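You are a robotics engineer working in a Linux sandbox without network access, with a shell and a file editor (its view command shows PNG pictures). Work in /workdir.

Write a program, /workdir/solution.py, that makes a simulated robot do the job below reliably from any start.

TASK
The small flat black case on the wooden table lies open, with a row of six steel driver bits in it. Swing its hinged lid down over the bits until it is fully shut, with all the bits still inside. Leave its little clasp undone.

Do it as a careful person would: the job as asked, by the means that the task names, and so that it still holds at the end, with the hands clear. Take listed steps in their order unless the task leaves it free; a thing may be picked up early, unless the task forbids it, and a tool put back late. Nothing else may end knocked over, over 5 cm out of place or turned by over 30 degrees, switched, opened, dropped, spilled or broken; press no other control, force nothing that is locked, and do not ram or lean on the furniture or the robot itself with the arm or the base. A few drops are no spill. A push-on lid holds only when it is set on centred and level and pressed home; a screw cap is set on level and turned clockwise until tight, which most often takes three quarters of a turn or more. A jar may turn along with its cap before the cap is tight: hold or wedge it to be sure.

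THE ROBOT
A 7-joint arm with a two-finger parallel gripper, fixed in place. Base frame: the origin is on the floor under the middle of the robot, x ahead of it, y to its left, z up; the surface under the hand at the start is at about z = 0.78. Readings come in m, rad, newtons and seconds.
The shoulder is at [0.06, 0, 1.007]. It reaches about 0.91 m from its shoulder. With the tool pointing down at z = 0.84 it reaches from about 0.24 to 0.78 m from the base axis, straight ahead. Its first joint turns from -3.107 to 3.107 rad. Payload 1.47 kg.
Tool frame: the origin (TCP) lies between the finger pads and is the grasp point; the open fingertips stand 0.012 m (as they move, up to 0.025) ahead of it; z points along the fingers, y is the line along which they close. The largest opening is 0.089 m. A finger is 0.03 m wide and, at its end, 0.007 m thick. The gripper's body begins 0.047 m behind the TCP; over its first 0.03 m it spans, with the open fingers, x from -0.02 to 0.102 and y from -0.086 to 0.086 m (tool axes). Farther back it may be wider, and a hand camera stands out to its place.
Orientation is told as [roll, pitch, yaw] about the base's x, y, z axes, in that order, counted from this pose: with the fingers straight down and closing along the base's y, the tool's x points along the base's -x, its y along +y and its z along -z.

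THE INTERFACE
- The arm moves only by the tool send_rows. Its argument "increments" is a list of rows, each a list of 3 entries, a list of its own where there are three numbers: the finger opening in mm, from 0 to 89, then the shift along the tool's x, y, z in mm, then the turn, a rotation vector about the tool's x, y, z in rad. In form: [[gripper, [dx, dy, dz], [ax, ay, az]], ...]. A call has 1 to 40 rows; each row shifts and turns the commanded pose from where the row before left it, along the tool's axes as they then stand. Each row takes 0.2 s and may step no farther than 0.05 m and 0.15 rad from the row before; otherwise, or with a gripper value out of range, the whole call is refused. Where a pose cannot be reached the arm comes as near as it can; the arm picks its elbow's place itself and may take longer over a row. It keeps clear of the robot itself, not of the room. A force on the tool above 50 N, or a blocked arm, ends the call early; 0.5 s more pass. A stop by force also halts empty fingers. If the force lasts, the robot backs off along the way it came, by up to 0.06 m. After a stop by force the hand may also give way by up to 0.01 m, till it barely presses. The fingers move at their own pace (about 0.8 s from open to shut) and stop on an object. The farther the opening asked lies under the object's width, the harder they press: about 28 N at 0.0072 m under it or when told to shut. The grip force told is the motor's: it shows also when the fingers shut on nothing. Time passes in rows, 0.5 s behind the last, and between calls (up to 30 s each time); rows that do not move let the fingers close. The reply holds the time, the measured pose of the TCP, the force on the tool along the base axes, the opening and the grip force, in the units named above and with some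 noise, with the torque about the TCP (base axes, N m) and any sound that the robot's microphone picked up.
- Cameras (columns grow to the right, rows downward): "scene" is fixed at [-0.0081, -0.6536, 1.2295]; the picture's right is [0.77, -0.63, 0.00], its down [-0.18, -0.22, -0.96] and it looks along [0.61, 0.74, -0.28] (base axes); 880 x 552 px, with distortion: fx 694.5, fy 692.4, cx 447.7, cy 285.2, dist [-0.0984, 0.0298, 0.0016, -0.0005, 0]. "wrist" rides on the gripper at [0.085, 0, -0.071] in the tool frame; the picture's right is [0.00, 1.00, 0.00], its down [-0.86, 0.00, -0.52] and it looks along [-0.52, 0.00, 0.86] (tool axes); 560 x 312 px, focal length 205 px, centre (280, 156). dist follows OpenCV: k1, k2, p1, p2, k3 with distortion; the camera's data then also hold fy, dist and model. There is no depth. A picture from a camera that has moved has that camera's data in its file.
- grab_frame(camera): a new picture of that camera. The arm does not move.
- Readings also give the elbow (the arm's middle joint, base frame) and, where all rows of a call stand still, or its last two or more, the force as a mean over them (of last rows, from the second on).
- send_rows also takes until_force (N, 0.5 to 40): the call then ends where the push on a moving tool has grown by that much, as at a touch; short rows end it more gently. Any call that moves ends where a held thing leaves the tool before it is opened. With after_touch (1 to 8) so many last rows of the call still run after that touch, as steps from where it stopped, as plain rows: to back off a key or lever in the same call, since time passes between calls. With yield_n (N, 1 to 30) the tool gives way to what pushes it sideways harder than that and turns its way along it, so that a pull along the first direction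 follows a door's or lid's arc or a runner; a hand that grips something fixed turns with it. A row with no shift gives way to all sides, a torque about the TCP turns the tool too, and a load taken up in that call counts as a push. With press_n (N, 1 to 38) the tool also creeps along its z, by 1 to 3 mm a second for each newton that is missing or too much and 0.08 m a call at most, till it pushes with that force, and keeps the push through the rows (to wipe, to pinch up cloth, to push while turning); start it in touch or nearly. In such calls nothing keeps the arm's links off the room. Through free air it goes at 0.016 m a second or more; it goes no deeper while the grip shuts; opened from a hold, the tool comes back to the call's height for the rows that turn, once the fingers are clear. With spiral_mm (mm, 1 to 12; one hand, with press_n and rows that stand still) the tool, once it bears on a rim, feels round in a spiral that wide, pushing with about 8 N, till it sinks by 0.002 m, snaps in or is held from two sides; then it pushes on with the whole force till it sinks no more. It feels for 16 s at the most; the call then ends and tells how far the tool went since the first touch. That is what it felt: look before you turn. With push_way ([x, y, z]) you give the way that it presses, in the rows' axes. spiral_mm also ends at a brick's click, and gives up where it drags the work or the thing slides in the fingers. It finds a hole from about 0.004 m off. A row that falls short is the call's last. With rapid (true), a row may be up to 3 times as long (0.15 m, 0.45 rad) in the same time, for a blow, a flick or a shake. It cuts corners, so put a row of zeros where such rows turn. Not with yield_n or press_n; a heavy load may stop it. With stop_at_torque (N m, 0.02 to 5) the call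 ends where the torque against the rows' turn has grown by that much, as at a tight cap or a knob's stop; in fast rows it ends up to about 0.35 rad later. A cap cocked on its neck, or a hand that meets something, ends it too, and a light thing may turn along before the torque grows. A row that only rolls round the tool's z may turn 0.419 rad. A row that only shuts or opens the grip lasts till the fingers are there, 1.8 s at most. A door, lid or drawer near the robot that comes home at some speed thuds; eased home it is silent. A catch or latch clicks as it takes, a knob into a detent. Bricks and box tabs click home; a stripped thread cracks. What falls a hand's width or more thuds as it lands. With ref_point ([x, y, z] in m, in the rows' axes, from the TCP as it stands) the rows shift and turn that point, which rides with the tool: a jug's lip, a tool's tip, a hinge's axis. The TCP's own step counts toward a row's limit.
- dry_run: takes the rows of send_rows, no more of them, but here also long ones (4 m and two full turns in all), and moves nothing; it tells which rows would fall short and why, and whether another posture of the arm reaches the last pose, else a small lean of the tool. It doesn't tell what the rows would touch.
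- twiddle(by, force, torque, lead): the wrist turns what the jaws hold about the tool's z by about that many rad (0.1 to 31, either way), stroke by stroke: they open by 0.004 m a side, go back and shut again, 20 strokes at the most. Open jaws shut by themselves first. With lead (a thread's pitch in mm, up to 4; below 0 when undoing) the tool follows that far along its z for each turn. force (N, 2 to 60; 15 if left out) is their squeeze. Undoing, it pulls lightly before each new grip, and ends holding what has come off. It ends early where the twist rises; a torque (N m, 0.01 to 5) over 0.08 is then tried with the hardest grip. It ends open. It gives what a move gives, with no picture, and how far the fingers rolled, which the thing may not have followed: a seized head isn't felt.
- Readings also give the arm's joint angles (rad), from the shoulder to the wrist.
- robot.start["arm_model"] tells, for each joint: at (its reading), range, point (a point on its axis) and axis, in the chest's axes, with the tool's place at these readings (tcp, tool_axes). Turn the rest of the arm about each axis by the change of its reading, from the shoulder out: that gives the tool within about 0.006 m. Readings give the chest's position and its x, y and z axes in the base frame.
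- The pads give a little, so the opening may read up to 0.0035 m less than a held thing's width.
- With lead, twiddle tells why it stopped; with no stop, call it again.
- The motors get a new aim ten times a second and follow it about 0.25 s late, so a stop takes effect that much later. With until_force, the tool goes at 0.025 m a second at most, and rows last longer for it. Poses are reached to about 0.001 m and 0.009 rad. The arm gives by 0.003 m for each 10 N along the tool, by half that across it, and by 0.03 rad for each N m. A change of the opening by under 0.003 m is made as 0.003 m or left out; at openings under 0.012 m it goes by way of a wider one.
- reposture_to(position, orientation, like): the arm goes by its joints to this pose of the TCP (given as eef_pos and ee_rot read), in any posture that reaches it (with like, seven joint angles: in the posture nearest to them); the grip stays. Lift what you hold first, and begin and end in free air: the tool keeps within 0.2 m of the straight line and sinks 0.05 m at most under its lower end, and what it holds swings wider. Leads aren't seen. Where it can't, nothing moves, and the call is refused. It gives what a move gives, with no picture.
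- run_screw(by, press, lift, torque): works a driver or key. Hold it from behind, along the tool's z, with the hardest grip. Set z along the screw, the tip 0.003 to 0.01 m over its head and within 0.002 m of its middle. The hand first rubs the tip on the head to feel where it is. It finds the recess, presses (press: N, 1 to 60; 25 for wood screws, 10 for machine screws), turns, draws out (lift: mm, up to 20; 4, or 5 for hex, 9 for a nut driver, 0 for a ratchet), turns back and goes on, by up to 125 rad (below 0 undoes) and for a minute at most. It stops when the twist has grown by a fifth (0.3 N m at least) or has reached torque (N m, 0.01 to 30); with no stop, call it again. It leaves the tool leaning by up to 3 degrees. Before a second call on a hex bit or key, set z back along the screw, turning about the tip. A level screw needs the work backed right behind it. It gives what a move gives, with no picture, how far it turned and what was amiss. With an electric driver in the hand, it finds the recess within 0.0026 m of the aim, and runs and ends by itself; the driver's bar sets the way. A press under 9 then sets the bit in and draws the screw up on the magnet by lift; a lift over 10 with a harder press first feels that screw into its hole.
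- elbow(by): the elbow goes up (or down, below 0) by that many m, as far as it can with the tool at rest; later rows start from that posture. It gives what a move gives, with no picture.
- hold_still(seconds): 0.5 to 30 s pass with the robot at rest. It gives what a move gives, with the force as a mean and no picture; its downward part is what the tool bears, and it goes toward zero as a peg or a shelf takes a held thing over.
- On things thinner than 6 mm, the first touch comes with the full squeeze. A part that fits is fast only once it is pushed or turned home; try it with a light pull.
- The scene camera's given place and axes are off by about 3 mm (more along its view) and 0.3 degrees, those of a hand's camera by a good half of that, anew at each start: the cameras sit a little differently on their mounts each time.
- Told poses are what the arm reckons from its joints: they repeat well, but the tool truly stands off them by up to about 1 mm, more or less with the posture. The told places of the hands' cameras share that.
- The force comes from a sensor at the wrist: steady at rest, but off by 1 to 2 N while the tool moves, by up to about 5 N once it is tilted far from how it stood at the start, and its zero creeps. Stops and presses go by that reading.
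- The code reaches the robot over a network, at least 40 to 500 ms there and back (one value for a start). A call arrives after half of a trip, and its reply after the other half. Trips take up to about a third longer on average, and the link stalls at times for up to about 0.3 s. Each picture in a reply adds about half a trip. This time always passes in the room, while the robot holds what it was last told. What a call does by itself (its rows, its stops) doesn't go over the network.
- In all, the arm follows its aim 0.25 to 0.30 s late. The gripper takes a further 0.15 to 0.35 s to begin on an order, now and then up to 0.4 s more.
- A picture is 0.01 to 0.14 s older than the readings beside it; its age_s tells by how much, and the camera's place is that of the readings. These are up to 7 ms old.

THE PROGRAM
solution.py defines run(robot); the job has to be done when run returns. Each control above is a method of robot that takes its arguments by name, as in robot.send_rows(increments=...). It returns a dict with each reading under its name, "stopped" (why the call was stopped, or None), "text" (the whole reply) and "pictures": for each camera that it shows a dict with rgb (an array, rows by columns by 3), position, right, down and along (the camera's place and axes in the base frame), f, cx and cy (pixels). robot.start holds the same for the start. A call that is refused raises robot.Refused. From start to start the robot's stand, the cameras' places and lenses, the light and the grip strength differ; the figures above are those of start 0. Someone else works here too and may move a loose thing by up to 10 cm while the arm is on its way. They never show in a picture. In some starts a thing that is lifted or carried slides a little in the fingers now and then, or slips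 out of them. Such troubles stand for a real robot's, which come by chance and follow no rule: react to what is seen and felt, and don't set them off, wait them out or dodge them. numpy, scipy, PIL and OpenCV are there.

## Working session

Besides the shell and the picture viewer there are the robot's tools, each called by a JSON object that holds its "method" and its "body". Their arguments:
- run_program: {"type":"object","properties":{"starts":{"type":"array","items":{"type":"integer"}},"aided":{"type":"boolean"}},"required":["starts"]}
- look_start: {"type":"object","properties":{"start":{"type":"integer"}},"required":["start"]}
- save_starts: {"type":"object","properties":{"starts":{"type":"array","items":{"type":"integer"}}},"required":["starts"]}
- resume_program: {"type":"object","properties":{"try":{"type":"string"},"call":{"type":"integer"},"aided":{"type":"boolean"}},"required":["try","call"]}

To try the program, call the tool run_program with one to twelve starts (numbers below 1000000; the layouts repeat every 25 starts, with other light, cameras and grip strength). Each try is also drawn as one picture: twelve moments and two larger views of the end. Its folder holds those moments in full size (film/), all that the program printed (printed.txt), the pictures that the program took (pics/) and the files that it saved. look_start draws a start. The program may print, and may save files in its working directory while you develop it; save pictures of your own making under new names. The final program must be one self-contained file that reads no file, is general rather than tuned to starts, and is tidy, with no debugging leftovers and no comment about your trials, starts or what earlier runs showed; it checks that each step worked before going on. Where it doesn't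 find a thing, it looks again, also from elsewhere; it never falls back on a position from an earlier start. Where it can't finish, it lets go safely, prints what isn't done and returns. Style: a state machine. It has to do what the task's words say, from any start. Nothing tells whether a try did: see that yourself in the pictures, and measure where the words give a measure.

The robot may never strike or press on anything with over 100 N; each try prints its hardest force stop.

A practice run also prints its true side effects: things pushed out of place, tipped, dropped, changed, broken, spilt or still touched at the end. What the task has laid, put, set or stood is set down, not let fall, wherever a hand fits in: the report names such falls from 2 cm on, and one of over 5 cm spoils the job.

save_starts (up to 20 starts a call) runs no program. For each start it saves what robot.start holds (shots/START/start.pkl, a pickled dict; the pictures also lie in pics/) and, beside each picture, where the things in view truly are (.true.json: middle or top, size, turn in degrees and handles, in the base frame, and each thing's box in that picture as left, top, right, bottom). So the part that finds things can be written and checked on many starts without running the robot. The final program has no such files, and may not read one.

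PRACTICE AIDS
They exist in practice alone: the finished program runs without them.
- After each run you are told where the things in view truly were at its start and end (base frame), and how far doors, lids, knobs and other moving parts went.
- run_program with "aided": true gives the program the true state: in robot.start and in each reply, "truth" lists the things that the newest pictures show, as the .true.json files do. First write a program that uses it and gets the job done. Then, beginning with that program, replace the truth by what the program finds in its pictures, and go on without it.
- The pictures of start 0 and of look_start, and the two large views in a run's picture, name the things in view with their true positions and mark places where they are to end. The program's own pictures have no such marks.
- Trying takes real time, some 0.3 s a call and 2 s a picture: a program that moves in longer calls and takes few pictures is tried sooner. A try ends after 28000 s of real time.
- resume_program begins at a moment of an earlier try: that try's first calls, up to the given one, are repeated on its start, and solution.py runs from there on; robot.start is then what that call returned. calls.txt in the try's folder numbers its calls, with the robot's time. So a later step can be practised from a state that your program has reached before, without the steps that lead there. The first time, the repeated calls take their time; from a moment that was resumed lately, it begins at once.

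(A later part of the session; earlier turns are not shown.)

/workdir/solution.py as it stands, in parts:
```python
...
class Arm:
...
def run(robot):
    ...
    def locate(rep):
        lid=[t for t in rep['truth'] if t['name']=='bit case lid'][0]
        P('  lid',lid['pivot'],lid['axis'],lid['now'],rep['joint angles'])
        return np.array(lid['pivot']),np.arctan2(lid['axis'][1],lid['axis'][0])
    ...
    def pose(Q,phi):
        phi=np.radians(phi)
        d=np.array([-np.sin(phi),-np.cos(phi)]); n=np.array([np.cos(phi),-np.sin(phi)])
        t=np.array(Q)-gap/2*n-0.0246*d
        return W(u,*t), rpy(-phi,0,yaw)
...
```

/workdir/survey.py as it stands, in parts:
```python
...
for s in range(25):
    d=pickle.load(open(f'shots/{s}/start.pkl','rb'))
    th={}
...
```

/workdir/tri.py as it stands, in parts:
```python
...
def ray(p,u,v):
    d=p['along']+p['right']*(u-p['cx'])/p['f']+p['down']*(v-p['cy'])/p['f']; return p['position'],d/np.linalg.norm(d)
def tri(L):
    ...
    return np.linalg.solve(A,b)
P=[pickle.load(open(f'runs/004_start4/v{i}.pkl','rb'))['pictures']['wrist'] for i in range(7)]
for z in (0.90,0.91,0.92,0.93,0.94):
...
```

```bash
cd /workdir; mkdir -p src; cat > src/a_vision.py <<'E'
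"""Shut the hinged lid of the flat bit case and leave its clasp undone.

The case is found by fitting its outline to wrist pictures. The half-open
fingers go astride the lid's free edge: the rear one pushes the lid over and
the front one bears it on its way down. The lid is then pressed home, felt to
lie level and looked at once more with the hand clear.

Case frame: origin in the middle of the hinge, u along the hinge, v from the
hinge toward the clasp, w up. Lengths are in m, angles in rad, forces in N.
"""
from enum import Enum, auto
from typing import NamedTuple

import cv2
import numpy as np
from scipy.ndimage import map_coordinates, maximum_filter
from scipy.signal import find_peaks
from scipy.spatial.transform import Rotation

# The case.
TABLE_Z = 0.78
CASE_LENGTH = 0.158
CASE_WIDTH = 0.082
CORNER_RADIUS = 0.014
TRAY_HEIGHT = 0.018
LID_REACH = 0.080
LID_THICKNESS = 0.010
LID_WIDEST = np.radians(110)
HINGE_Z = TABLE_Z + TRAY_HEIGHT

# The hand.
FINGERS_DOWN = np.diag([-1.0, 1.0, -1.0])
FULL_OPENING = 0.089
TIP_AHEAD = 0.0245
WRIST_BEHIND = 0.27

# What counts as seeing the case.
EDGE_CONTRAST = 0.06
MIN_OUTLINE_SHARE = 0.55
MIN_BITS_IN_VIEW = 3


# ---------------------------------------------------------------- geometry

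def turn(axes, angles):
    return Rotation.from_euler(axes, angles).as_matrix()


def nearest_angle(angle, reference):
    """The angle, give or take whole turns, that lies nearest to the reference."""
    return reference + (angle - reference + np.pi) % (2 * np.pi) - np.pi


def box(xs, ys, zs):
    return np.array([(x, y, z) for x in xs for y in ys for z in zs])


def ring(height, inset=0.0):
    """The case's rounded plan at one height, in the case frame."""
    points = []
    for quarter, (su, sv) in enumerate(((1, 1), (-1, 1), (-1, -1), (1, -1))):
        u = su * (CASE_LENGTH / 2 - CORNER_RADIUS)
        v = sv * (CASE_WIDTH / 2 - CORNER_RADIUS) + LID_REACH / 2
        radius = CORNER_RADIUS - inset
        points += [(u + radius * np.cos(a), v + radius * np.sin(a), height)
                   for a in (quarter + np.linspace(0, 1, 5)) * np.pi / 2]
    return np.array(points)


TRAY, LID, CLASP = range(3)
SHAPES = {
    TRAY: np.vstack([ring(0), ring(0.006 - TRAY_HEIGHT), ring(-TRAY_HEIGHT, 0.004)]),
    LID: np.vstack([ring(0), ring(LID_THICKNESS / 2), ring(LID_THICKNESS, 0.004)]),
    CLASP: box((-0.011, 0.011), (0.078, 0.097), (-0.013, -0.010)),
}


class Pose(NamedTuple):
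    """The TCP's position and the tool's axes (as columns) in the base frame."""
    position: np.ndarray
    axes: np.ndarray


class Case(NamedTuple):
    """The middle and heading of the hinge, and how far the lid stands open."""
    x: float
    y: float
    z: float
    yaw: float
    lid: float

    def to_base(self, points):
        return np.asarray(points) @ turn('z', self.yaw).T + (self.x, self.y, self.z)

    def place(self, points, parts):
        """Points of the case's parts in the base frame; the lid's swing with it."""
        on_lid = np.asarray(parts == LID)[..., None]
        return self.to_base(np.where(on_lid, points @ turn('x', self.lid).T, points))


# ------------------------------------------------------------------ seeing

class View:
    """One wrist picture, with the fingers masked out."""

    def __init__(self, picture, hand, opening):
        self.origin = np.asarray(picture['position'])
        self.axes = np.array([picture['right'], picture['down'], picture['along']])
        self.focal = picture['f']
        self.centre = np.array([picture['cx'], picture['cy']])
        # Wood and black plastic differ most in red and least in blue.
        grey = picture['rgb'].astype(np.float32) @ np.float32([0.55, 0.4, 0.05])
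        self.grey = cv2.GaussianBlur(grey, (0, 0), 0.7) + 4
        self.free = np.ones(grey.shape, np.uint8)
        for side in (-1, 1):
            inner, outer = side * (opening / 2 - 0.003), side * (opening / 2 + 0.018)
            finger = box((-0.019, 0.019), (inner, outer), (-0.05, TIP_AHEAD + 0.003))
            knuckle = box((-0.022, 0.022), (side * 0.008, side * 0.09), (-0.08, -0.03))
            for corners in (finger, knuckle):
                self.free &= 1 - self.cover(corners @ hand.axes.T + hand.position)

    def project(self, points):
        seen = (points - self.origin) @ self.axes.T
        return self.centre + self.focal * seen[..., :2] / np.maximum(seen[..., 2:], 0.01)

    def cover(self, points):
        """A mask of the pixels that the convex hull of these points covers."""
        mask = np.zeros(self.grey.shape, np.uint8)
        hull = cv2.convexHull(np.round(self.project(points)).astype(np.int32))
        return cv2.fillConvexPoly(mask, hull, 1)

    def brightness(self, pixels):
        return map_coordinates(self.grey, [pixels[..., 1], pixels[..., 0]],
                               order=1, mode='nearest')

    def edges(self, pixels, normals, reach):
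        """Offset and contrast of the best dark-to-light step along each normal."""
        steps = np.arange(-reach - 1, reach + 1.01, 0.25)
        profile = self.brightness(pixels[:, None] + steps[:, None] * normals[:, None])
        inside, outside, offsets = profile[:, :-8], profile[:, 8:], steps[4:-4]
        best = ((outside - inside) * (1 - 0.3 * (offsets / reach) ** 2)).argmax(axis=1)
        contrast = (outside - inside) / (outside + inside)
        return offsets[best], contrast[np.arange(len(best)), best]


def within(mask, pixels):
    return map_coordinates(mask, [pixels[..., 1], pixels[..., 0]], order=0) > 0


def outline(view, case):
    """Points on the case's visible silhouette, their parts and outward normals."""
    covers = {part: view.cover(case.place(shape, part)) for part, shape in SHAPES.items()}
    points, parts, normals = [], [], []
    for part, shape in SHAPES.items():
        pixels = view.project(case.place(shape, part))
        hull = cv2.convexHull(pixels.astype(np.float32), returnPoints=False).ravel()
        hull = np.append(hull, hull[0])
        run = np.append(0, np.linalg.norm(np.diff(shape[hull], axis=0), axis=1).cumsum())
        stations = np.arange(0.001, run[-1], 0.003)
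        along = np.stack([np.interp(stations, run, c) for c in shape[hull].T], axis=1)
        tangent = np.diff(pixels[hull], axis=0)[np.searchsorted(run, stations) - 1]
        normal = tangent[:, ::-1] * (1, -1) / np.linalg.norm(tangent, axis=1, keepdims=True)
        beyond = view.project(case.place(along, part)) + 2.5 * normal
        others = sum(cover for other, cover in covers.items() if other != part)
        shown = within(view.free, beyond) & ~within(others, beyond)
        points.append(along[shown])
        parts.append(np.full(shown.sum(), part))
        normals.append(normal[shown])
    return np.vstack(points), np.concatenate(parts), np.vstack(normals)


def outline_support(view, case):
    """How well the picture bears out each silhouette point (0 to 1), and its part."""
    points, parts, normals = outline(view, case)
    offset, contrast = view.edges(view.project(case.place(points, parts)), normals, 3)
    return np.clip(contrast / EDGE_CONTRAST, 0, 1) * np.clip(2 - np.abs(offset), 0, 1), parts


def snap_to_edges(view, case, reaches, used=(TRAY, LID, CLASP)):
    """Move the case until the silhouette of the used parts lies on edges."""
    nudges = np.array([0.001, 0.001, 0.001, 0.01, 0.02])
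    for reach in reaches:
        points, parts, normals = outline(view, case)
        pixels = view.project(case.place(points, parts))
        offset, contrast = view.edges(pixels, normals, reach)
        weight = np.clip(contrast / EDGE_CONTRAST - 0.5, 0, 1) * np.isin(parts, used)
        weight /= 1 + (2 * offset / reach) ** 2
        moved = [view.project(Case(*(case + nudge)).place(points, parts)) - pixels
                 for nudge in np.diag(nudges)]
        slopes = (np.array(moved) * normals).sum(axis=2)
        # The height may stray a little, to take up the error in the camera's place.
        pull = np.array([0, 0, (HINGE_Z - case.z) / nudges[2], 0, 0])
        damping = 0.1 * reach ** 2
        step = np.linalg.solve((slopes * weight) @ slopes.T + damping * np.eye(5),
                               (slopes * weight) @ offset + damping * pull)
        case = Case(*(case + step * nudges))
        case = case._replace(lid=np.clip(case.lid, 0, LID_WIDEST))
    return case


def bits_in_view(view, case):
    """The pixels of the bright bars that lie across the tray."""
    u, v = np.meshgrid(np.arange(-0.068, 0.068, 0.001), np.arange(0.020, 0.044, 0.002))
    pixels = view.project(case.to_base(np.dstack([u, v, np.full_like(u, -0.009)])))
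    profile = np.log(np.median(view.brightness(pixels), axis=0))
    peaks, _ = find_peaks(profile, prominence=0.3, distance=8, wlen=25)
    bars = pixels[len(pixels) // 2, peaks]
    return bars[within(view.free, bars)]


def with_best_lid(view, case):
    """The lid angle that explains most edges and covers no bit that shows."""
    bits = bits_in_view(view, case)

    def merit(trial):
        covered = within(view.cover(trial.place(SHAPES[LID], LID)), bits).sum()
        return (outline_support(view, trial)[0] - 0.25).sum() - 10 * max(covered - 1, 0)

    return max((case._replace(lid=a) for a in np.linspace(0, LID_WIDEST, 45)), key=merit)


def rough_guesses(view, count=4):
    """Dark patches of the case's size with lighter table at the front and both ends."""
    cell, margin = 0.004, 30
    x, y = np.meshgrid(np.arange(0.15, 0.95, cell), np.arange(-0.7, 0.7, cell), indexing='ij')
    pixels = view.project(np.dstack([x, y, np.full_like(x, HINGE_Z - 0.004)]))
    plan = cv2.morphologyEx(np.log(view.brightness(pixels)), cv2.MORPH_OPEN, np.ones((3, 3)))
    plan[~within(view.free, pixels)] = np.nan

    def shifted(point, heading):
        i, j = margin + np.round(heading @ point / cell).astype(int)
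        return plan[i:i + x.shape[0] - 2 * margin, j:j + x.shape[1] - 2 * margin]

    # Pairs of a dark and a light point, from the tray's middle.
    end, front = CASE_LENGTH / 2, CASE_WIDTH / 2
    pairs = []
    for side in (-1, 1):
        pairs += [((side * u, front - 0.006), (side * u, front + 0.009))
                  for u in (0.025, 0.045, 0.065)]
        pairs += [((side * (end - 0.008), v), (side * (end + 0.009), v))
                  for v in (-0.025, 0, 0.025)]
        pairs += [((0, front + 0.009), (side * 0.022, front + 0.009))]
    yaws = np.radians(np.arange(-180, 180, 6))
    scores = np.array([
        sum(np.nan_to_num(np.clip(shifted(light, heading) - shifted(dark, heading), -1, 0.6))
            for dark, light in pairs)
        for heading in (turn('z', yaw)[:2, :2] for yaw in yaws)])
    peaks = np.argwhere((scores == maximum_filter(scores, 11, mode='wrap')) & (scores > 2))
    guesses = []
    for k, i, j in sorted(peaks, key=lambda peak: -scores[tuple(peak)])[:count]:
        middle = Case(x[i + margin, 0], y[0, j + margin], HINGE_Z, yaws[k], 0)
        guesses.append(Case(*middle.to_base((0, -LID_REACH / 2, 0)), yaws[k], np.pi / 2))
    return guesses


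def fit_case(view, guess):
    """Fit the case from a guess; give it with the share of its outline that is seen."""
    case = snap_to_edges(view, guess, (8, 6, 4, 3), used=(TRAY, CLASP))
    case = snap_to_edges(view, with_best_lid(view, case), (4, 3, 2, 2))
    support, parts = outline_support(view, case)
    body = parts != LID if case.lid > np.pi / 4 else np.ones(len(parts), bool)
    if body.sum() < 60 or abs(case.z - HINGE_Z) > 0.015:
        return case, 0.0
    clasp = support[parts == CLASP]
    return case, 0.8 * support[body].mean() + 0.2 * clasp.sum() / max(len(clasp), 1)


def find_case(view):
    """The case as this picture shows it, or None."""
    fits = [fit_case(view, guess) for guess in rough_guesses(view)]
    case, share = max(fits, key=lambda fit: fit[1], default=(None, 0.0))
    return case._replace(z=HINGE_Z) if share >= MIN_OUTLINE_SHARE else None
E
cat > evalv.py <<'E'
import sys,pickle,glob,json,time,numpy as np,cv2
sys.path.insert(0,'src')
from a_vision import *
CAM=np.array([[0,1,0],[-0.856,0,-0.517],[-0.517,0,0.856]])
def mkview(p,opening):
    A=np.array([p['right'],p['down'],p['along']]); R=A.T@CAM
    return View(p,Pose(np.array(p['position'])-R@[0.0845,0,-0.0705],R),opening)
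def draw(v,p,case,txt,z=2):
    im=(255*(p['rgb'][:,:,::-1]/255.)**0.6).astype(np.uint8).copy()
    im[v.free==0]=im[v.free==0]*np.array([1,.7,.7])
    im=cv2.resize(im,None,fx=z,fy=z,interpolation=cv2.INTER_CUBIC)
    pts,parts,n=outline(v,case); s,_=outline_support(v,case)
    for q,k in zip(v.project(case.place(pts,parts)),s): cv2.circle(im,tuple(np.round((q+.5)*z-.5).astype(int).tolist()),1,(0,int(255*k),int(255*(1-k))),-1)
    c=(v.project(case.to_base((0,0.025,0.01)))*z).astype(int); x=np.clip(c[0]-200,0,560*z-400); y=np.clip(c[1]-200,0,312*z-400)
    im=im[y:y+400,x:x+400].copy(); cv2.putText(im,txt,(3,15),0,.5,(0,255,255),1); return im
def sheet(L,f,n=4):
    L=L+[L[0]*0]*(-len(L)%n); cv2.imwrite(f,np.vstack([np.hstack(L[i:i+n]) for i in range(0,len(L),n)]))
if __name__=='__main__':
    items=[]
    for f in sorted(glob.glob('runs/00[4-7]*/*.pkl')):
        d=pickle.load(open(f,'rb')); op=0.089
        if '/w' in f: op=0.03 if '006' in f else 0
        items.append((f[5:],d['pictures']['wrist'],d['truth'],op))
    for s in range(25):
        d=pickle.load(open(f'shots/{s}/start.pkl','rb')); items.append((f'shot{s}',d['pictures']['wrist'],json.load(open(f'shots/{s}/pics/000_wrist.true.json'))['things'],0.089))
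    L=[]
    for name,p,tr,op in items:
        t=[x for x in tr if x['name']=='bit case lid'][0]
        t0=time.time(); v=mkview(p,op); g=rough_guesses(v); t1=time.time(); fits=[fit_case(v,x) for x in g]; t2=time.time()
        if not fits: print(name,'none'); continue
        c,s=max(fits,key=lambda f:f[1])
        print(name,np.round(1000*(np.array(c[:3])-t['pivot']),1),'yaw %.1f lid %.0f/%.0f'%(np.degrees(c.yaw),np.degrees(c.lid),t['now']),'bits',len(bits_in_view(v,c)),[round(float(f[1]),2) for f in fits],'%.1f %.1f'%(t1-t0,t2-t1))
        L.append((name,draw(v,p,c,name)))
    sheet([im for n,im in L if any(k in n for k in sys.argv[1:])],'pics/a.png')
E
python3 evalv.py 004_start4/v1 004_start4/v2 005_start4/v1 005_start4/v2 006_start4/w0 006_start4/w1 007_start0 007_start2
```

```text
004_start4/v0.pkl [-1.1 -6.1 -2.4] yaw 2.2 lid 96/100 bits 6 [0.84, 0.84, 0.85, 0.85] 0.2 0.2
004_start4/v1.pkl [-1.  -6.  -2.9] yaw 1.5 lid 98/100 bits 6 [0.79, 0.79, 0.79, 0.79] 0.1 0.2
004_start4/v2.pkl [-0.9 -5.5 -1.5] yaw 1.9 lid 97/100 bits 6 [0.82, 0.81, 0.82, 0.82] 0.1 0.2
004_start4/v3.pkl [-1.5 -5.1 -1.6] yaw 1.5 lid 64/100 bits 6 [0.74, 0.49, 0.67, 0.73] 0.1 0.2
004_start4/v4.pkl [  73.2 -219.8    1.4] yaw 127.2 lid 32/100 bits 0 [0.3, 0.41, 0.56, 0.44] 0.1 0.2
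004_start4/v5.pkl [  22.4 -123.5    0.5] yaw 3.8 lid 1/100 bits 0 [0.4, 0.69, 0.54, 0.57] 0.1 0.2
004_start4/v6.pkl [3.3 6.3 3.3] yaw 6.0 lid 50/100 bits 5 [0.71, 0.29, 0.36, 0.43] 0.1 0.2
005_start4/v0.pkl [-0.9 -4.2 -3.5] yaw 1.6 lid 4/-0 bits 0 [0.83, 0.6, 0.41, 0.37] 0.1 0.2
005_start4/v1.pkl [-0.4 -4.7 -3.7] yaw 1.6 lid 3/-0 bits 0 [0.76, 0.51, 0.35, 0.36] 0.1 0.2
005_start4/v2.pkl [ 0.6 -2.2 -2.5] yaw 2.8 lid 1/-0 bits 1 [0.69, 0.53, 0.57, 0.55] 0.1 0.2
005_start4/v3.pkl [-17.7  -3.2   0.4] yaw 6.5 lid 0/-0 bits 0 [0.47, 0.26, 0.4, 0.45] 0.1 0.2
005_start4/w0.pkl [-1.3 -5.1 -1.7] yaw 1.6 lid 107/100 bits 6 [0.79, 0.79, 0.79, 0.36] 0.1 0.2
006_start4/w0.pkl [-1.2 -4.5 -2.9] yaw 1.8 lid 98/100 bits 3 [0.8, 0.52, 0.43, 0.57] 0.1 0.2
006_start4/w1.pkl [-0.5 -3.4 -3.9] yaw 1.7 lid 98/100 bits 2 [0.79, 0.39, 0.34, 0.29] 0.1 0.2
006_start4/w2.pkl [  87.1 -171.5    1.4] yaw 83.3 lid 57/7 bits 0 [0.61, 0.64, 0.33, 0.28] 0.1 0.2
007_start0/s0.pkl [ 1.7 -5.3 -7.1] yaw 0.8 lid 97/100 bits 6 [0.84, 0.61, 0.39, 0.4] 0.2 0.2
007_start14/s0.pkl [ 0.8 -3.4 -4.2] yaw 1.5 lid 98/100 bits 6 [0.87, 0.87, 0.87, 0.87] 0.2 0.2
007_start16/s0.pkl [ 0.2 -3.8 -4. ] yaw 1.5 lid 97/100 bits 6 [0.83, 0.83, 0.83, 0.83] 0.2 0.2
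007_start2/s0.pkl [ 1.3 -6.4 -3.8] yaw 1.2 lid 97/100 bits 6 [0.89, 0.52, 0.45, 0.33] 0.2 0.2
007_start3/s0.pkl [ 3.5 -3.6 -5. ] yaw 1.1 lid 98/100 bits 6 [0.86, 0.49, 0.43, 0.35] 0.2 0.2
007_start6/s0.pkl [ 2.3 -4.9 -4. ] yaw 0.8 lid 98/100 bits 6 [0.8, 0.6, 0.45, 0.44] 0.2 0.2
shot0 [ 2.1 -3.9 -3. ] yaw 3.4 lid 106/100 bits 1 [0.74, 0.5, 0.47, 0.32] 0.2 0.2
shot1 [ 1.8 -7.5 -3.6] yaw 2.0 lid 72/100 bits 6 [0.91, 0.68, 0.42, 0.48] 0.2 0.2
shot2 [ 178.9 -222.8    1.1] yaw -1.8 lid 14/100 bits 0 [0.43, 0.44, 0.52, 0.63] 0.2 0.2
shot3 [ 2.6 -3.7 -5.6] yaw 1.2 lid 97/100 bits 6 [0.89, 0.88, 0.88, 0.53] 0.2 0.2
shot4 [-0.7 -5.7 -3.9] yaw 1.9 lid 97/100 bits 6 [0.86, 0.87, 0.86, 0.86] 0.2 0.2
shot5 [ 1.1 -5.1 -3.9] yaw 0.6 lid 98/100 bits 6 [0.93, 0.61, 0.66, 0.67] 0.2 0.2
shot6 [ 4.3 -2.5 -0.3] yaw 2.8 lid 83/100 bits 1 [0.61, 0.79, 0.81, 0.6] 0.2 0.2
shot7 [ 3.2 -2.5 -3.8] yaw 1.8 lid 96/100 bits 6 [0.92, 0.92, 0.92, 0.92] 0.2 0.2
shot8 [-1.4 -6.6 -3.1] yaw 0.4 lid 107/100 bits 6 [0.83, 0.82, 0.83, 0.62] 0.2 0.2
shot9 [ 1.  -4.  -0.2] yaw 3.7 lid 108/100 bits 6 [0.52, 0.88, 0.88, 0.89] 0.2 0.2
shot10 [-0.2 -3.3 -3.7] yaw 0.7 lid 104/100 bits 6 [0.88, 0.5, 0.59, 0.56] 0.2 0.2
shot11 [ 2.  -2.1 -2.6] yaw 1.4 lid 71/100 bits 2 [0.6, 0.85, 0.52, 0.56] 0.2 0.2
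shot12 [ 0.8 -4.  -2.6] yaw 1.4 lid 94/100 bits 6 [0.81, 0.81, 0.84, 0.83] 0.2 0.2
shot13 [ 35.6 -53.3   0.6] yaw 118.7 lid 0/100 bits 0 [0.53, 0.49, 0.53, 0.51] 0.2 0.2
shot14 [ 5.4  4.6 -1.1] yaw 8.8 lid 102/100 bits 0 [0.44, 0.6, 0.42, 0.52] 0.2 0.2
shot15 [ 237.  -171.8    3.3] yaw 122.7 lid 0/100 bits 0 [0.4, 0.35, 0.46, 0.41] 0.2 0.2
shot16 [  87.9 -198.1    0.6] yaw 89.8 lid 30/100 bits 1 [0.76, 0.44, 0.58, 0.52] 0.1 0.2
shot17 [  84.6 -203.1    1.2] yaw 91.8 lid 7/100 bits 0 [0.69, 0.75, 0.48, 0.51] 0.2 0.2
shot18 [ 0.8 -4.3 -1.9] yaw 2.1 lid 90/100 bits 6 [0.81, 0.47, 0.46, 0.64] 0.2 0.2
shot19 [  48.8 -153.7    0.5] yaw -30.0 lid 76/100 bits 0 [0.54, 0.52, 0.52, 0.45] 0.2 0.2
shot20 [ 166.2 -121.2    0.2] yaw -172.5 lid 7/100 bits 0 [0.61, 0.54, 0.45, 0.38] 0.2 0.2
shot21 [  87.  -204.6    0.7] yaw 96.3 lid 70/100 bits 0 [0.58, 0.36, 0.51, 0.43] 0.2 0.2
shot22 [ 239.9 -125.6    0.4] yaw 94.9 lid 42/100 bits 0 [0.5, 0.41, 0.6, 0.6] 0.2 0.2
shot23 [ 0.1 -3.9 -5.3] yaw 2.1 lid 88/100 bits 6 [0.9, 0.41, 0.72, 0.59] 0.2 0.2
shot24 [-0.6 -6.6 -2.3] yaw 1.8 lid 98/100 bits 6 [0.87, 0.33, 0.52, 0.51] 0.2 0.2
```

View /workdir/pics/a.png

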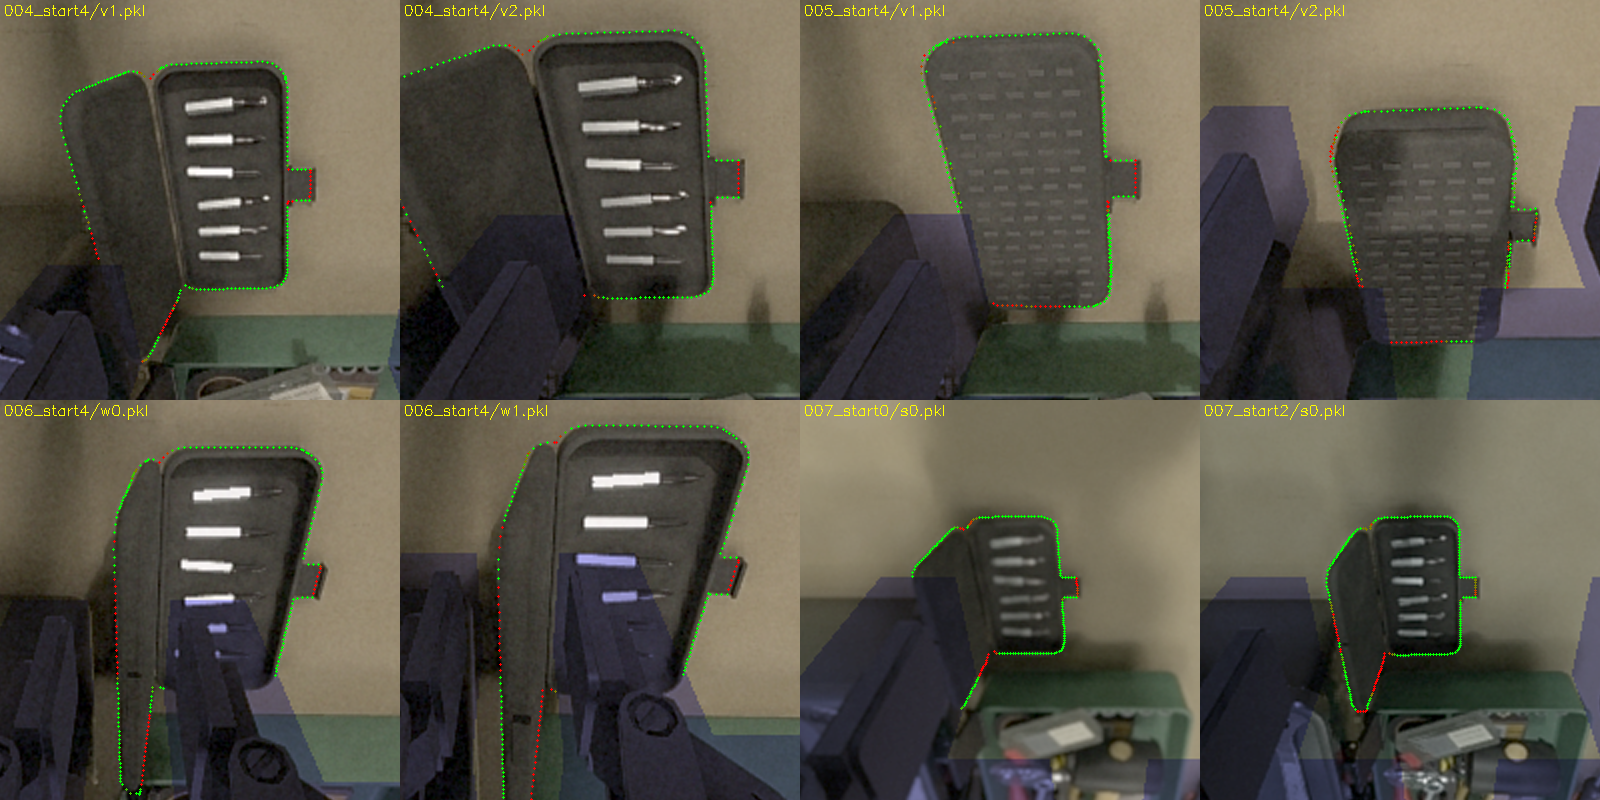

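```bash
cd /workdir; sed -i "s/self.centre = np.array(\[picture\['cx'\], picture\['cy'\]\])/self.centre = np.array([picture['cx'], picture['cy']]) - 0.5/" src/a_vision.py
cat > calib.py <<'E'
from evalv import *
import a_vision as A
names='L v0 v1 r lidv0 lidv1 tin th lin lh cu cv cw0 cw1'.split()
x0=np.array([156,1,77,14,1,77,4,6,4,5,11,97,-15,-10.])
def shapes(x):
    L,v0,v1,r,l0,l1,tin,th,lin,lh,cu,cv,cw0,cw1=x/1000
    def ring(h,ins,a0,a1):
        P=[]
        for q,(su,sv) in enumerate(((1,1),(-1,1),(-1,-1),(1,-1))):
            u=su*(L/2-r); v=a1-r if sv>0 else a0+r
            P+=[(u+(r-ins)*np.cos(a),v+(r-ins)*np.sin(a),h) for a in (q+np.linspace(0,1,5))*np.pi/2]
        return np.array(P)
    return {0:np.vstack([ring(0,0,v0,v1),ring(th-.018,0,v0,v1),ring(-.018,tin,v0,v1)]),1:np.vstack([ring(0,0,l0,l1),ring(lh,0,l0,l1),ring(.01,lin,l0,l1)]),2:box((-cu,cu),(.074,cv),(cw0,cw1))}
def calib(items):
    groups=sorted({i[0] for i in items}); n=len(x0)
    x=np.concatenate([x0,np.zeros(6*len(groups))]); xp=x.copy()
    sig=np.concatenate([np.full(n,3.),np.tile([1.7,1.7,2.5,3,3,3],len(groups))])
    V=[mkview(p,op) for g,p,c,op in items]; base=[(v.origin.copy(),v.axes.copy()) for v in V]
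    def setcam(k,x):
        e=x[n+6*groups.index(items[k][0]):][:6]/1000
        V[k].origin=base[k][0]+base[k][1].T@e[:3]; V[k].axes=Rotation.from_rotvec(e[3:]).as_matrix()@base[k][1]
    for reach in (6,4,3,2,2,2):
        JJ=[];rr=[]
        for k,(g,p,c,op) in enumerate(items):
            v=V[k]; setcam(k,x); S=shapes(x[:n]); A.SHAPES.update(S)
            pts,parts,nr=outline(v,c); px=v.project(c.place(pts,parts)); off,con=v.edges(px,nr,reach)
            w=np.sqrt(np.clip(con/0.06-0.5,0,1)/(1+(2*off/reach)**2))
            idx=[ (v.project(c.place(S[pa],pa))@nn).argmax() for pa,nn in zip(parts,nr)]
            J=np.zeros((len(px),len(x)))
            for j in list(range(n))+list(n+6*groups.index(g)+np.arange(6)):
                y=x.copy(); y[j]+=.1; setcam(k,y); T=shapes(y[:n])
                d=np.array([T[pa][i]-S[pa][i] for pa,i in zip(parts,idx)])
                J[:,j]=((v.project(c.place(pts+d,parts))-px)*nr).sum(1)/.1
            JJ.append(J*w[:,None]); rr.append(off*w)
        J=np.vstack(JJ); r=np.concatenate(rr)
        x+=np.linalg.solve(J.T@J+np.diag(1/sig**2),J.T@r+(xp-x)/sig**2)
    print('rms',r.std(),dict(zip(names,x[:n].round(1).tolist()))); print(x[n:].reshape(-1,6).mean(0).round(1),x[n:].reshape(-1,6).std(0).round(1))
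if __name__=='__main__':
    items=[]
    for f in sorted(glob.glob('runs/00[4-7]*/*.pkl')):
        d=pickle.load(open(f,'rb')); op=0.089
        if '/w' in f: op=0.03 if '006' in f else 0
        t=[x for x in d['truth'] if x['name']=='bit case lid'][0]
        items.append((f.split('start')[1].split('/')[0],d['pictures']['wrist'],Case(*t['pivot'],0.03,np.radians(t['now'])),op))
    for s in (1,5,7,8,10,12,18,23,24):
        d=pickle.load(open(f'shots/{s}/start.pkl','rb')); t=json.load(open(f'shots/{s}/pics/000_wrist.true.json'))['things'][0]
        items.append((str(s),d['pictures']['wrist'],Case(*t['pivot'],0.03,np.radians(t['now'])),0.089))
    calib(items)
E
python3 calib.py
```

```text
rms 0.40048845985882814 {'L': 156.3, 'v0': -0.8, 'v1': 77.6, 'r': 14.5, 'lidv0': 0.6, 'lidv1': 78.4, 'tin': 2.6, 'th': 5.5, 'lin': 3.9, 'lh': 7.4, 'cu': 9.9, 'cv': 97.5, 'cw0': -14.1, 'cw1': -8.5}
[ 0.5 -0.2 -2.4  1.3 -0.9  0.6] [0.9 0.7 2.6 1.2 1.3 2.4]
```

```bash
cd /workdir; python3 - <<'E'
s=open('src/a_vision.py').read()
s=s.replace("CASE_LENGTH = 0.158\nCASE_WIDTH = 0.082","CASE_LENGTH = 0.156\nCASE_WIDTH = 0.078").replace("LID_REACH = 0.080\n","").replace("LID_REACH","CASE_WIDTH")
s=s.replace("ring(-TRAY_HEIGHT, 0.004)","ring(-TRAY_HEIGHT, 0.003)").replace("ring(LID_THICKNESS / 2)","ring(LID_THICKNESS - 0.003)")
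s=s.replace("box((-0.011, 0.011), (0.078, 0.097), (-0.013, -0.010))","box((-0.010, 0.010), (0.074, 0.097), (-0.014, -0.009))")
s=s.replace("HINGE_Z = TABLE_Z + TRAY_HEIGHT\n","HINGE_Z = TABLE_Z + TRAY_HEIGHT\nBIT_COUNT = 6\n")
s=s.replace("""MIN_OUTLINE_SHARE = 0.55
MIN_BITS_IN_VIEW = 3
""","""FAIR_SHARE = 0.6
SURE_SHARE = 0.85
MIN_BITS_IN_VIEW = 4

# How the job is done.
SURVEY_SPOTS = ((0.42, 0.10), (0.42, -0.12), (0.32, 0.02), (0.38, 0.33), (0.36, -0.33))
SURVEY_Z = TABLE_Z + 0.27
CLEAR_Z = HINGE_Z + 0.14
STRADDLE_OPENING = 0.030
STRADDLE_FROM_MIDDLE = 0.045
STANDOFF = 0.04
FULL_TILT = np.radians(35)
LID_LET_DOWN = np.radians(10)
LID_PRESSABLE = np.radians(30)
LID_LOOKS_SHUT = np.radians(12)
TOUCH_FORCE = 5
JAM_FORCE = 8
PRESS_FORCES = (8, 20, 35)
MAX_SWINGS = 4
MAX_LOOKS = 16
""")
i=s.index("def find_case")
s=s[:i]+'''def find_case(view, expected=None):
    """The case as this picture shows it, or None.

    A fair outline will do where the bits show or the case is expected; any
    other dark thing has to match it nearly all round.
    """
    guesses = rough_guesses(view) + ([expected] if expected else [])
    fits = sorted((fit_case(view, guess) for guess in guesses), key=lambda fit: -fit[1])
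    for case, share in fits:
        likely = (len(bits_in_view(view, case)) >= MIN_BITS_IN_VIEW
                  or (expected and case.distance_from(expected) < 0.015))
        if share >= (FAIR_SHARE if likely else SURE_SHARE):
            return case._replace(z=HINGE_Z)
    return None


def still_there(view, case):
    seen, share = fit_case(view, case)
    return share >= FAIR_SHARE and seen.distance_from(case) < 0.005


def clasp_is_undone(view, case):
    support, parts = outline_support(view, snap_to_edges(view, case, (4, 3, 2)))
    return support[parts == CLASP].sum() > 0.5 * (parts == CLASP).sum()
'''
s=s.replace('''points @ turn('x', self.lid).T, points))
''','''points @ turn('x', self.lid).T, points))

    def distance_from(self, other):
        """The most that any point of the tray differs across the table."""
        shift = self.to_base(SHAPES[TRAY]) - other.to_base(SHAPES[TRAY])
        return np.linalg.norm(shift[:, :2], axis=1).max()
''')
open('src/a_vision.py','w').write(s)
E
cat > src/b_motion.py <<'E'


# -------------------------------------------------------------- hand poses

def near_end(case):
    """The sign of u at the end of the case that faces the robot."""
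    return -1 if case.x * np.cos(case.yaw) + case.y * np.sin(case.yaw) > 0 else 1


def hand_pose(case, from_middle, v, w, tilt=0.0):
    """Fingertips centred on a point toward the near end, the hand leaning to the front."""
    end = near_end(case)
    x, z = np.array([end, 0, 0]), np.array([0, -np.sin(tilt), -np.cos(tilt)])
    return Pose(case.to_base((end * from_middle, v, w) - TIP_AHEAD * z),
                turn('z', case.yaw) @ np.column_stack([x, np.cross(z, x), z]))


def backed_off(pose, distance):
    return Pose(pose.position - distance * pose.axes[:, 2], pose.axes)


def astride_pose(case, lid):
    """The fingers loosely about the free edge of a lid that stands at this angle.

    An upright lid is midway between them. As it comes down the hand leans
    over, so that the edge rests on the front finger, which stays above the rim.
    """
    degrees = np.degrees(lid)
    tilt = np.interp(degrees, (30, 90), (FULL_TILT, 0))
    depth = np.interp(degrees, (10, 40), (0.008, 0.015))
    slack = np.interp(degrees, (20, 90), (0, (STRADDLE_OPENING - LID_THICKNESS) / 2))
    tips = (CASE_WIDTH * np.array([np.cos(lid), np.sin(lid)])
            - depth * np.array([np.sin(tilt), np.cos(tilt)])
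            + (slack - STRADDLE_OPENING / 2) * np.array([np.cos(tilt), -np.sin(tilt)]))
    return hand_pose(case, STRADDLE_FROM_MIDDLE, *tips, tilt)


def swing_path(case):
    """Along the lid's arc, then the front finger out from under its edge."""
    arc = [astride_pose(case, lid) for lid in np.linspace(case.lid, LID_LET_DOWN, 19)]
    out = turn('z', case.yaw) @ (0, 0.016, 0)
    return arc + [Pose(arc[-1].position + out, arc[-1].axes)]


# ------------------------------------------------------------------ moving

class Arm:
    """Moves the hand through poses given in the base frame."""

    def __init__(self, robot):
        self.robot = robot
        self.shoulder = np.add(robot.start['chest position'],
                               robot.start['arm_model']['point'][0])
        self.opening = FULL_OPENING
        self.note(robot.start)

    def note(self, reply):
        self.pose = Pose(np.array(reply['eef_pos']),
                         turn('xyz', reply['ee_rot']) @ FINGERS_DOWN)
        self.width = reply['grip_width']
        self.last_joint = reply['joint angles'][-1]

    def look(self):
        picture = self.robot.grab_frame(camera='wrist')['pictures']['wrist']
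        return View(picture, self.pose, self.width)

    def row(self, shift=(0, 0, 0), rotation=(0, 0, 0)):
        return [1000 * self.opening, [1000 * float(s) for s in shift],
                [float(r) for r in rotation]]

    def rows_through(self, poses, step):
        rows, (position, axes) = [], self.pose
        for goal in poses:
            shift = goal.position - position
            rotation = Rotation.from_matrix(axes.T @ goal.axes).as_rotvec()
            count = 1 + int(max(np.linalg.norm(shift) / step, np.linalg.norm(rotation) / 0.1))
            for _ in range(count):
                rows.append(self.row(axes.T @ shift / count, rotation / count))
                axes = axes @ Rotation.from_rotvec(rotation / count).as_matrix()
            position = goal.position
        return rows

    def send(self, rows, **guard):
        """Run the rows; tell whether they ran to their end."""
        for first in range(0, len(rows), 40):
            reply = self.robot.send_rows(increments=rows[first:first + 40], **guard)
            self.note(reply)
            if reply['stopped']:
                return False
        return True

    def is_at(self, pose):
        return (np.linalg.norm(pose.position - self.pose.position) < 0.004
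                and Rotation.from_matrix(pose.axes.T @ self.pose.axes).magnitude() < 0.04)

    def move(self, poses, step=0.03, **guard):
        """Go through the poses; tell whether the hand arrived at the last."""
        rows = self.rows_through(poses, step) + [self.row()]
        return self.send(rows, **guard) and self.is_at(poses[-1])

    def can_follow(self, poses):
        reply = self.robot.dry_run(increments=self.rows_through(poses, 0.05)[:40])
        return 'fall short' not in reply['text']

    def set_opening(self, opening):
        self.opening = opening
        if abs(self.width - opening) > 0.003:
            self.send([self.row()] * 2)
        return abs(self.width - opening) <= 0.003

    def winding(self, pose):
        """About where the last joint stands at this pose, give or take whole turns."""
        wrist = backed_off(pose, WRIST_BEHIND).position - self.shoulder
        return np.arctan2(wrist[1], wrist[0]) - np.arctan2(pose.axes[1, 0], pose.axes[0, 0])

    def travel(self, goal, ready_for=None):
        """Go to a high, upright pose with the last joint wound to suit the work after it."""
        now = nearest_angle(self.winding(self.pose), self.last_joint)
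        at_work = nearest_angle(self.winding(ready_for or goal), 0)
        roll = nearest_angle(self.winding(goal), at_work) - now
        if abs(roll) > np.pi / 2:
            count = 1 + int(abs(roll) / 0.25)
            if not (self.move([Pose(goal.position, goal.axes @ turn('z', -roll))])
                    and self.send([self.row(rotation=(0, 0, roll / count))] * count)):
                return False
        return self.move([goal])

    def withdraw(self):
        """Draw the fingers out along their own line, rise and open them."""
        if self.pose.position[2] < CLEAR_Z - 0.005:
            out = backed_off(self.pose, STANDOFF)
            up = Pose(np.append(out.position[:2], max(out.position[2], CLEAR_Z)), out.axes)
            if not self.move([out, up], step=0.02):
                return False
        return self.set_opening(FULL_OPENING)


# ----------------------------------------------------------- state machine

class State(Enum):
    SEARCH = auto()
    INSPECT = auto()
    HOVER = auto()
    STRADDLE = auto()
    SWING = auto()
    PRESS = auto()
    WITHDRAW = auto()
    DONE = auto()
    GIVE_UP = auto()


class Job:
    """Each state does one step, checks it and names the state that follows."""

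    def __init__(self, robot):
        self.robot = robot
        self.arm = Arm(robot)
        self.case = None
        self.bits_seen = 0
        self.felt_shut = False
        self.clasp_undone = False
        self.looks = self.swings = self.presses = 0
        self.trouble = None

    def give_up(self, trouble):
        self.trouble = trouble
        return State.GIVE_UP

    def search(self):
        """Look over the table from one spot after another."""
        for x, y in SURVEY_SPOTS:
            if self.arm.travel(Pose(np.array([x, y, SURVEY_Z]), FINGERS_DOWN)):
                self.case = find_case(self.arm.look())
                if self.case:
                    return State.INSPECT
        return self.give_up('the case was not found')

    def inspect(self):
        """Measure the case from close above, and choose what it needs next."""
        self.looks += 1
        if self.looks > MAX_LOOKS:
            return self.give_up('the hand could not be lined up with the case')
        expected = self.case
        self.arm.travel(hand_pose(expected, 0.02, 0.05, 0.145),
                        ready_for=astride_pose(expected, np.radians(60)))
        view = self.arm.look()
        self.case = find_case(view, expected)
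        if not self.case:
            return State.SEARCH
        if self.case.distance_from(expected) > 0.02:
            return State.INSPECT
        self.bits_seen = max(self.bits_seen, len(bits_in_view(view, self.case)))
        if self.felt_shut and self.case.lid < LID_LOOKS_SHUT:
            self.clasp_undone = clasp_is_undone(view, self.case)
            return State.DONE
        self.felt_shut = False
        return State.PRESS if self.case.lid < LID_PRESSABLE else State.HOVER

    def hover(self):
        """Bring the half-open fingers over the lid's edge."""
        if self.swings >= MAX_SWINGS:
            return self.give_up('the lid did not come down')
        path = swing_path(self.case)
        above = backed_off(path[0], STANDOFF)
        if not self.arm.can_follow([above] + path):
            return self.give_up("the lid's arc is out of reach")
        ready = (self.arm.set_opening(STRADDLE_OPENING) and self.arm.move([above], step=0.02)
                 and still_there(self.arm.look(), self.case))
        return State.STRADDLE if ready else State.WITHDRAW

    def straddle(self):
        """Lower one finger on either side of the lid, touching nothing."""
        astride = astride_pose(self.case, self.case.lid)
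        ready = (self.arm.move([astride], step=0.005, until_force=TOUCH_FORCE)
                 and still_there(self.arm.look(), self.case))
        return State.SWING if ready else State.WITHDRAW

    def swing(self):
        """Carry the lid down; the look that follows tells how far it came."""
        self.swings += 1
        self.arm.move(swing_path(self.case), step=0.01, until_force=JAM_FORCE)
        return State.WITHDRAW

    def feel_lid(self, v, force):
        """Press the shut fingers on the lid at v; give the height of its top, or None."""
        above, close, under = (hand_pose(self.case, 0.03, v, w) for w in (0.06, 0.02, 0.0))
        if not self.arm.move([above], step=0.02):
            return None
        if self.arm.move([close], step=0.005, until_force=force):
            if self.arm.move([under], step=0.002, until_force=force):
                return None
        return self.arm.pose.position[2] - TIP_AHEAD - self.case.z

    def press(self):
        """Press the lid home; shut, it is no higher at the front than by the hinge."""
        if self.presses >= len(PRESS_FORCES):
            return self.give_up('the lid is down but does not lie flat')
        if self.arm.set_opening(0.0):
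            front = self.feel_lid(0.062, PRESS_FORCES[self.presses])
            back = None if front is None else self.feel_lid(0.020, TOUCH_FORCE)
            if back is not None:
                self.presses += 1
                self.felt_shut = (abs(front - back) < 0.0012
                                  and abs(front - LID_THICKNESS) < 0.005)
        return State.WITHDRAW

    def withdraw(self):
        if not (self.arm.withdraw() or self.arm.withdraw()):
            return self.give_up('the hand could not be drawn clear')
        return State.INSPECT

    def run(self):
        steps = {State.SEARCH: self.search, State.INSPECT: self.inspect,
                 State.HOVER: self.hover, State.STRADDLE: self.straddle,
                 State.SWING: self.swing, State.PRESS: self.press,
                 State.WITHDRAW: self.withdraw}
        state = State.SEARCH
        while state in steps:
            try:
                state = steps[state]()
            except self.robot.Refused as refusal:
                state = self.give_up(f'a move was refused ({refusal})')
        if state is State.GIVE_UP:
            with suppress(self.robot.Refused):
                self.arm.withdraw()
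            print(f'Not done: the lid is not known to be shut, as {self.trouble}.')
            return
        print('The lid is shut and the hand is clear.')
        if self.bits_seen < BIT_COUNT:
            print(f'Not confirmed: only {self.bits_seen} of {BIT_COUNT} bits were seen inside.')
        if not self.clasp_undone:
            print('Not confirmed: the clasp was not seen to be undone.')


def run(robot):
    Job(robot).run()
E
sed -i 's/^from enum import/from contextlib import suppress\nfrom enum import/' src/a_vision.py
cat > src/c_debug.py <<'E'


_log=open('log.txt','w')
def _P(*a): print(*a,file=_log); _log.flush()
def _fmt(r):
    if isinstance(r,Case): return 'Case(%.4f %.4f %.4f yaw %.1f lid %.1f)'%(r.x,r.y,r.z,np.degrees(r.yaw),np.degrees(r.lid))
    if isinstance(r,tuple): return ' '.join(map(_fmt,r))
    if isinstance(r,float): return '%.4f'%r
    return str(r)
def _wrap(f,ind):
    def g(*a,**k):
        r=f(*a,**k); _P(ind+f.__name__,_fmt(r)); return r
    return g
for _n in('search','inspect','hover','straddle','swing','press','withdraw','feel_lid'): setattr(Job,_n,_wrap(getattr(Job,_n),''))
fit_case=_wrap(fit_case,'    '); find_case=_wrap(find_case,'  '); still_there=_wrap(still_there,'  ')
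_note=Arm.note
def _n2(s,r):
    _note(s,r); _P('      @',r['clock'],r['eef_pos'],r['contact_force'],r['grip_width'],r['joint angles'],r['elbow'],(r['stopped'] or '')[:50],r.get('heard',''))
Arm.note=_n2
_look=Arm.look; _k=[0]
def _l2(s):
    import pickle
    rep=s.robot.grab_frame(camera='wrist'); p=rep['pictures']['wrist']
    pickle.dump((p,tuple(s.pose),s.width,rep.get('truth')),open('look%02d.pk'%_k[0],'wb')); _k[0]+=1
    return View(p,s.pose,s.width)
Arm.look=_l2
E
cat src/a_vision.py src/b_motion.py src/c_debug.py > solution.py; python3 evalv.py 007 | cut -c1-110 | grep -v "^shot"
```

```text
004_start4/v0.pkl [-2.7 -2.8  0.8] yaw 1.8 lid 99/100 bits 6 [0.98, 0.98, 0.98, 0.98] 0.2 0.2
004_start4/v1.pkl [-2.4 -2.9  2.1] yaw 1.7 lid 93/100 bits 6 [0.96, 0.96, 0.96, 0.96] 0.2 0.2
004_start4/v2.pkl [-1.9 -2.   1.5] yaw 2.1 lid 99/100 bits 6 [0.95, 0.95, 0.95, 0.4] 0.1 0.2
004_start4/v3.pkl [-2.  -1.8 -0.5] yaw 1.5 lid 65/100 bits 6 [0.97, 0.44, 0.51, 0.4] 0.1 0.2
004_start4/v4.pkl [ 135.  -119.2    1.3] yaw -23.0 lid 47/100 bits 0 [0.37, 0.49, 0.48, 0.29] 0.2 0.2
004_start4/v5.pkl [  24.3 -119.8    0.2] yaw 3.9 lid 0/100 bits 0 [0.36, 0.71, 0.44, 0.48] 0.1 0.2
004_start4/v6.pkl [-1.7  2.  -0.5] yaw 2.2 lid 102/100 bits 5 [0.3, 0.98, 0.28, 0.39] 0.1 0.2
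005_start4/v0.pkl [-2.9 -1.8  4.2] yaw 1.7 lid 0/-0 bits 0 [0.94, 0.69, 0.46, 0.6] 0.2 0.2
005_start4/v1.pkl [-2.3 -1.5  1.2] yaw 1.8 lid 1/-0 bits 0 [0.88, 0.55, 0.37, 0.4] 0.1 0.2
005_start4/v2.pkl [-2.2 -0.6  0.6] yaw 2.3 lid 0/-0 bits 0 [0.83, 0.35, 0.66, 0.33] 0.1 0.2
005_start4/v3.pkl [-19.7   1.8   0.8] yaw 4.2 lid 75/-0 bits 0 [0.47, 0.43, 0.42, 0.36] 0.1 0.2
005_start4/w0.pkl [-2.6 -2.8  0.2] yaw 1.5 lid 99/100 bits 6 [0.94, 0.93, 0.93, 0.93] 0.1 0.2
006_start4/w0.pkl [-2.7 -2.6  0.4] yaw 1.7 lid 99/100 bits 3 [1.0, 1.0, 1.0, 1.0] 0.1 0.2
006_start4/w1.pkl [-3.1 -2.8  2. ] yaw 1.7 lid 4/100 bits 2 [0.84, 0.81, 0.34, 0.63] 0.1 0.2
006_start4/w2.pkl [  76.4 -221.1   -2.5] yaw 143.9 lid 96/7 bits 0 [0.49, 0.52, 0.28, 0.59] 0.2 0.2
007_start0/s0.pkl [ 0.9 -1.4 -4.9] yaw 0.9 lid 100/100 bits 6 [0.99, 0.99, 0.61, 0.42] 0.2 0.2
007_start14/s0.pkl [-0.7 -0.4 -1. ] yaw 1.5 lid 100/100 bits 6 [1.0, 1.0, 1.0, 1.0] 0.2 0.2
007_start16/s0.pkl [-1.  -0.5 -1.4] yaw 1.6 lid 100/100 bits 6 [0.98, 0.98, 0.98, 0.98] 0.2 0.2
007_start2/s0.pkl [ 0.1 -2.9 -1. ] yaw 1.1 lid 100/100 bits 6 [0.97, 0.54, 0.45, 0.33] 0.2 0.2
007_start3/s0.pkl [ 2.5  0.2 -2.3] yaw 1.4 lid 100/100 bits 6 [0.99, 0.51, 0.57, 0.4] 0.2 0.2
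007_start6/s0.pkl [ 1.5 -0.7 -1.3] yaw 1.1 lid 101/100 bits 6 [0.97, 0.52, 0.44, 0.53] 0.2 0.2
```

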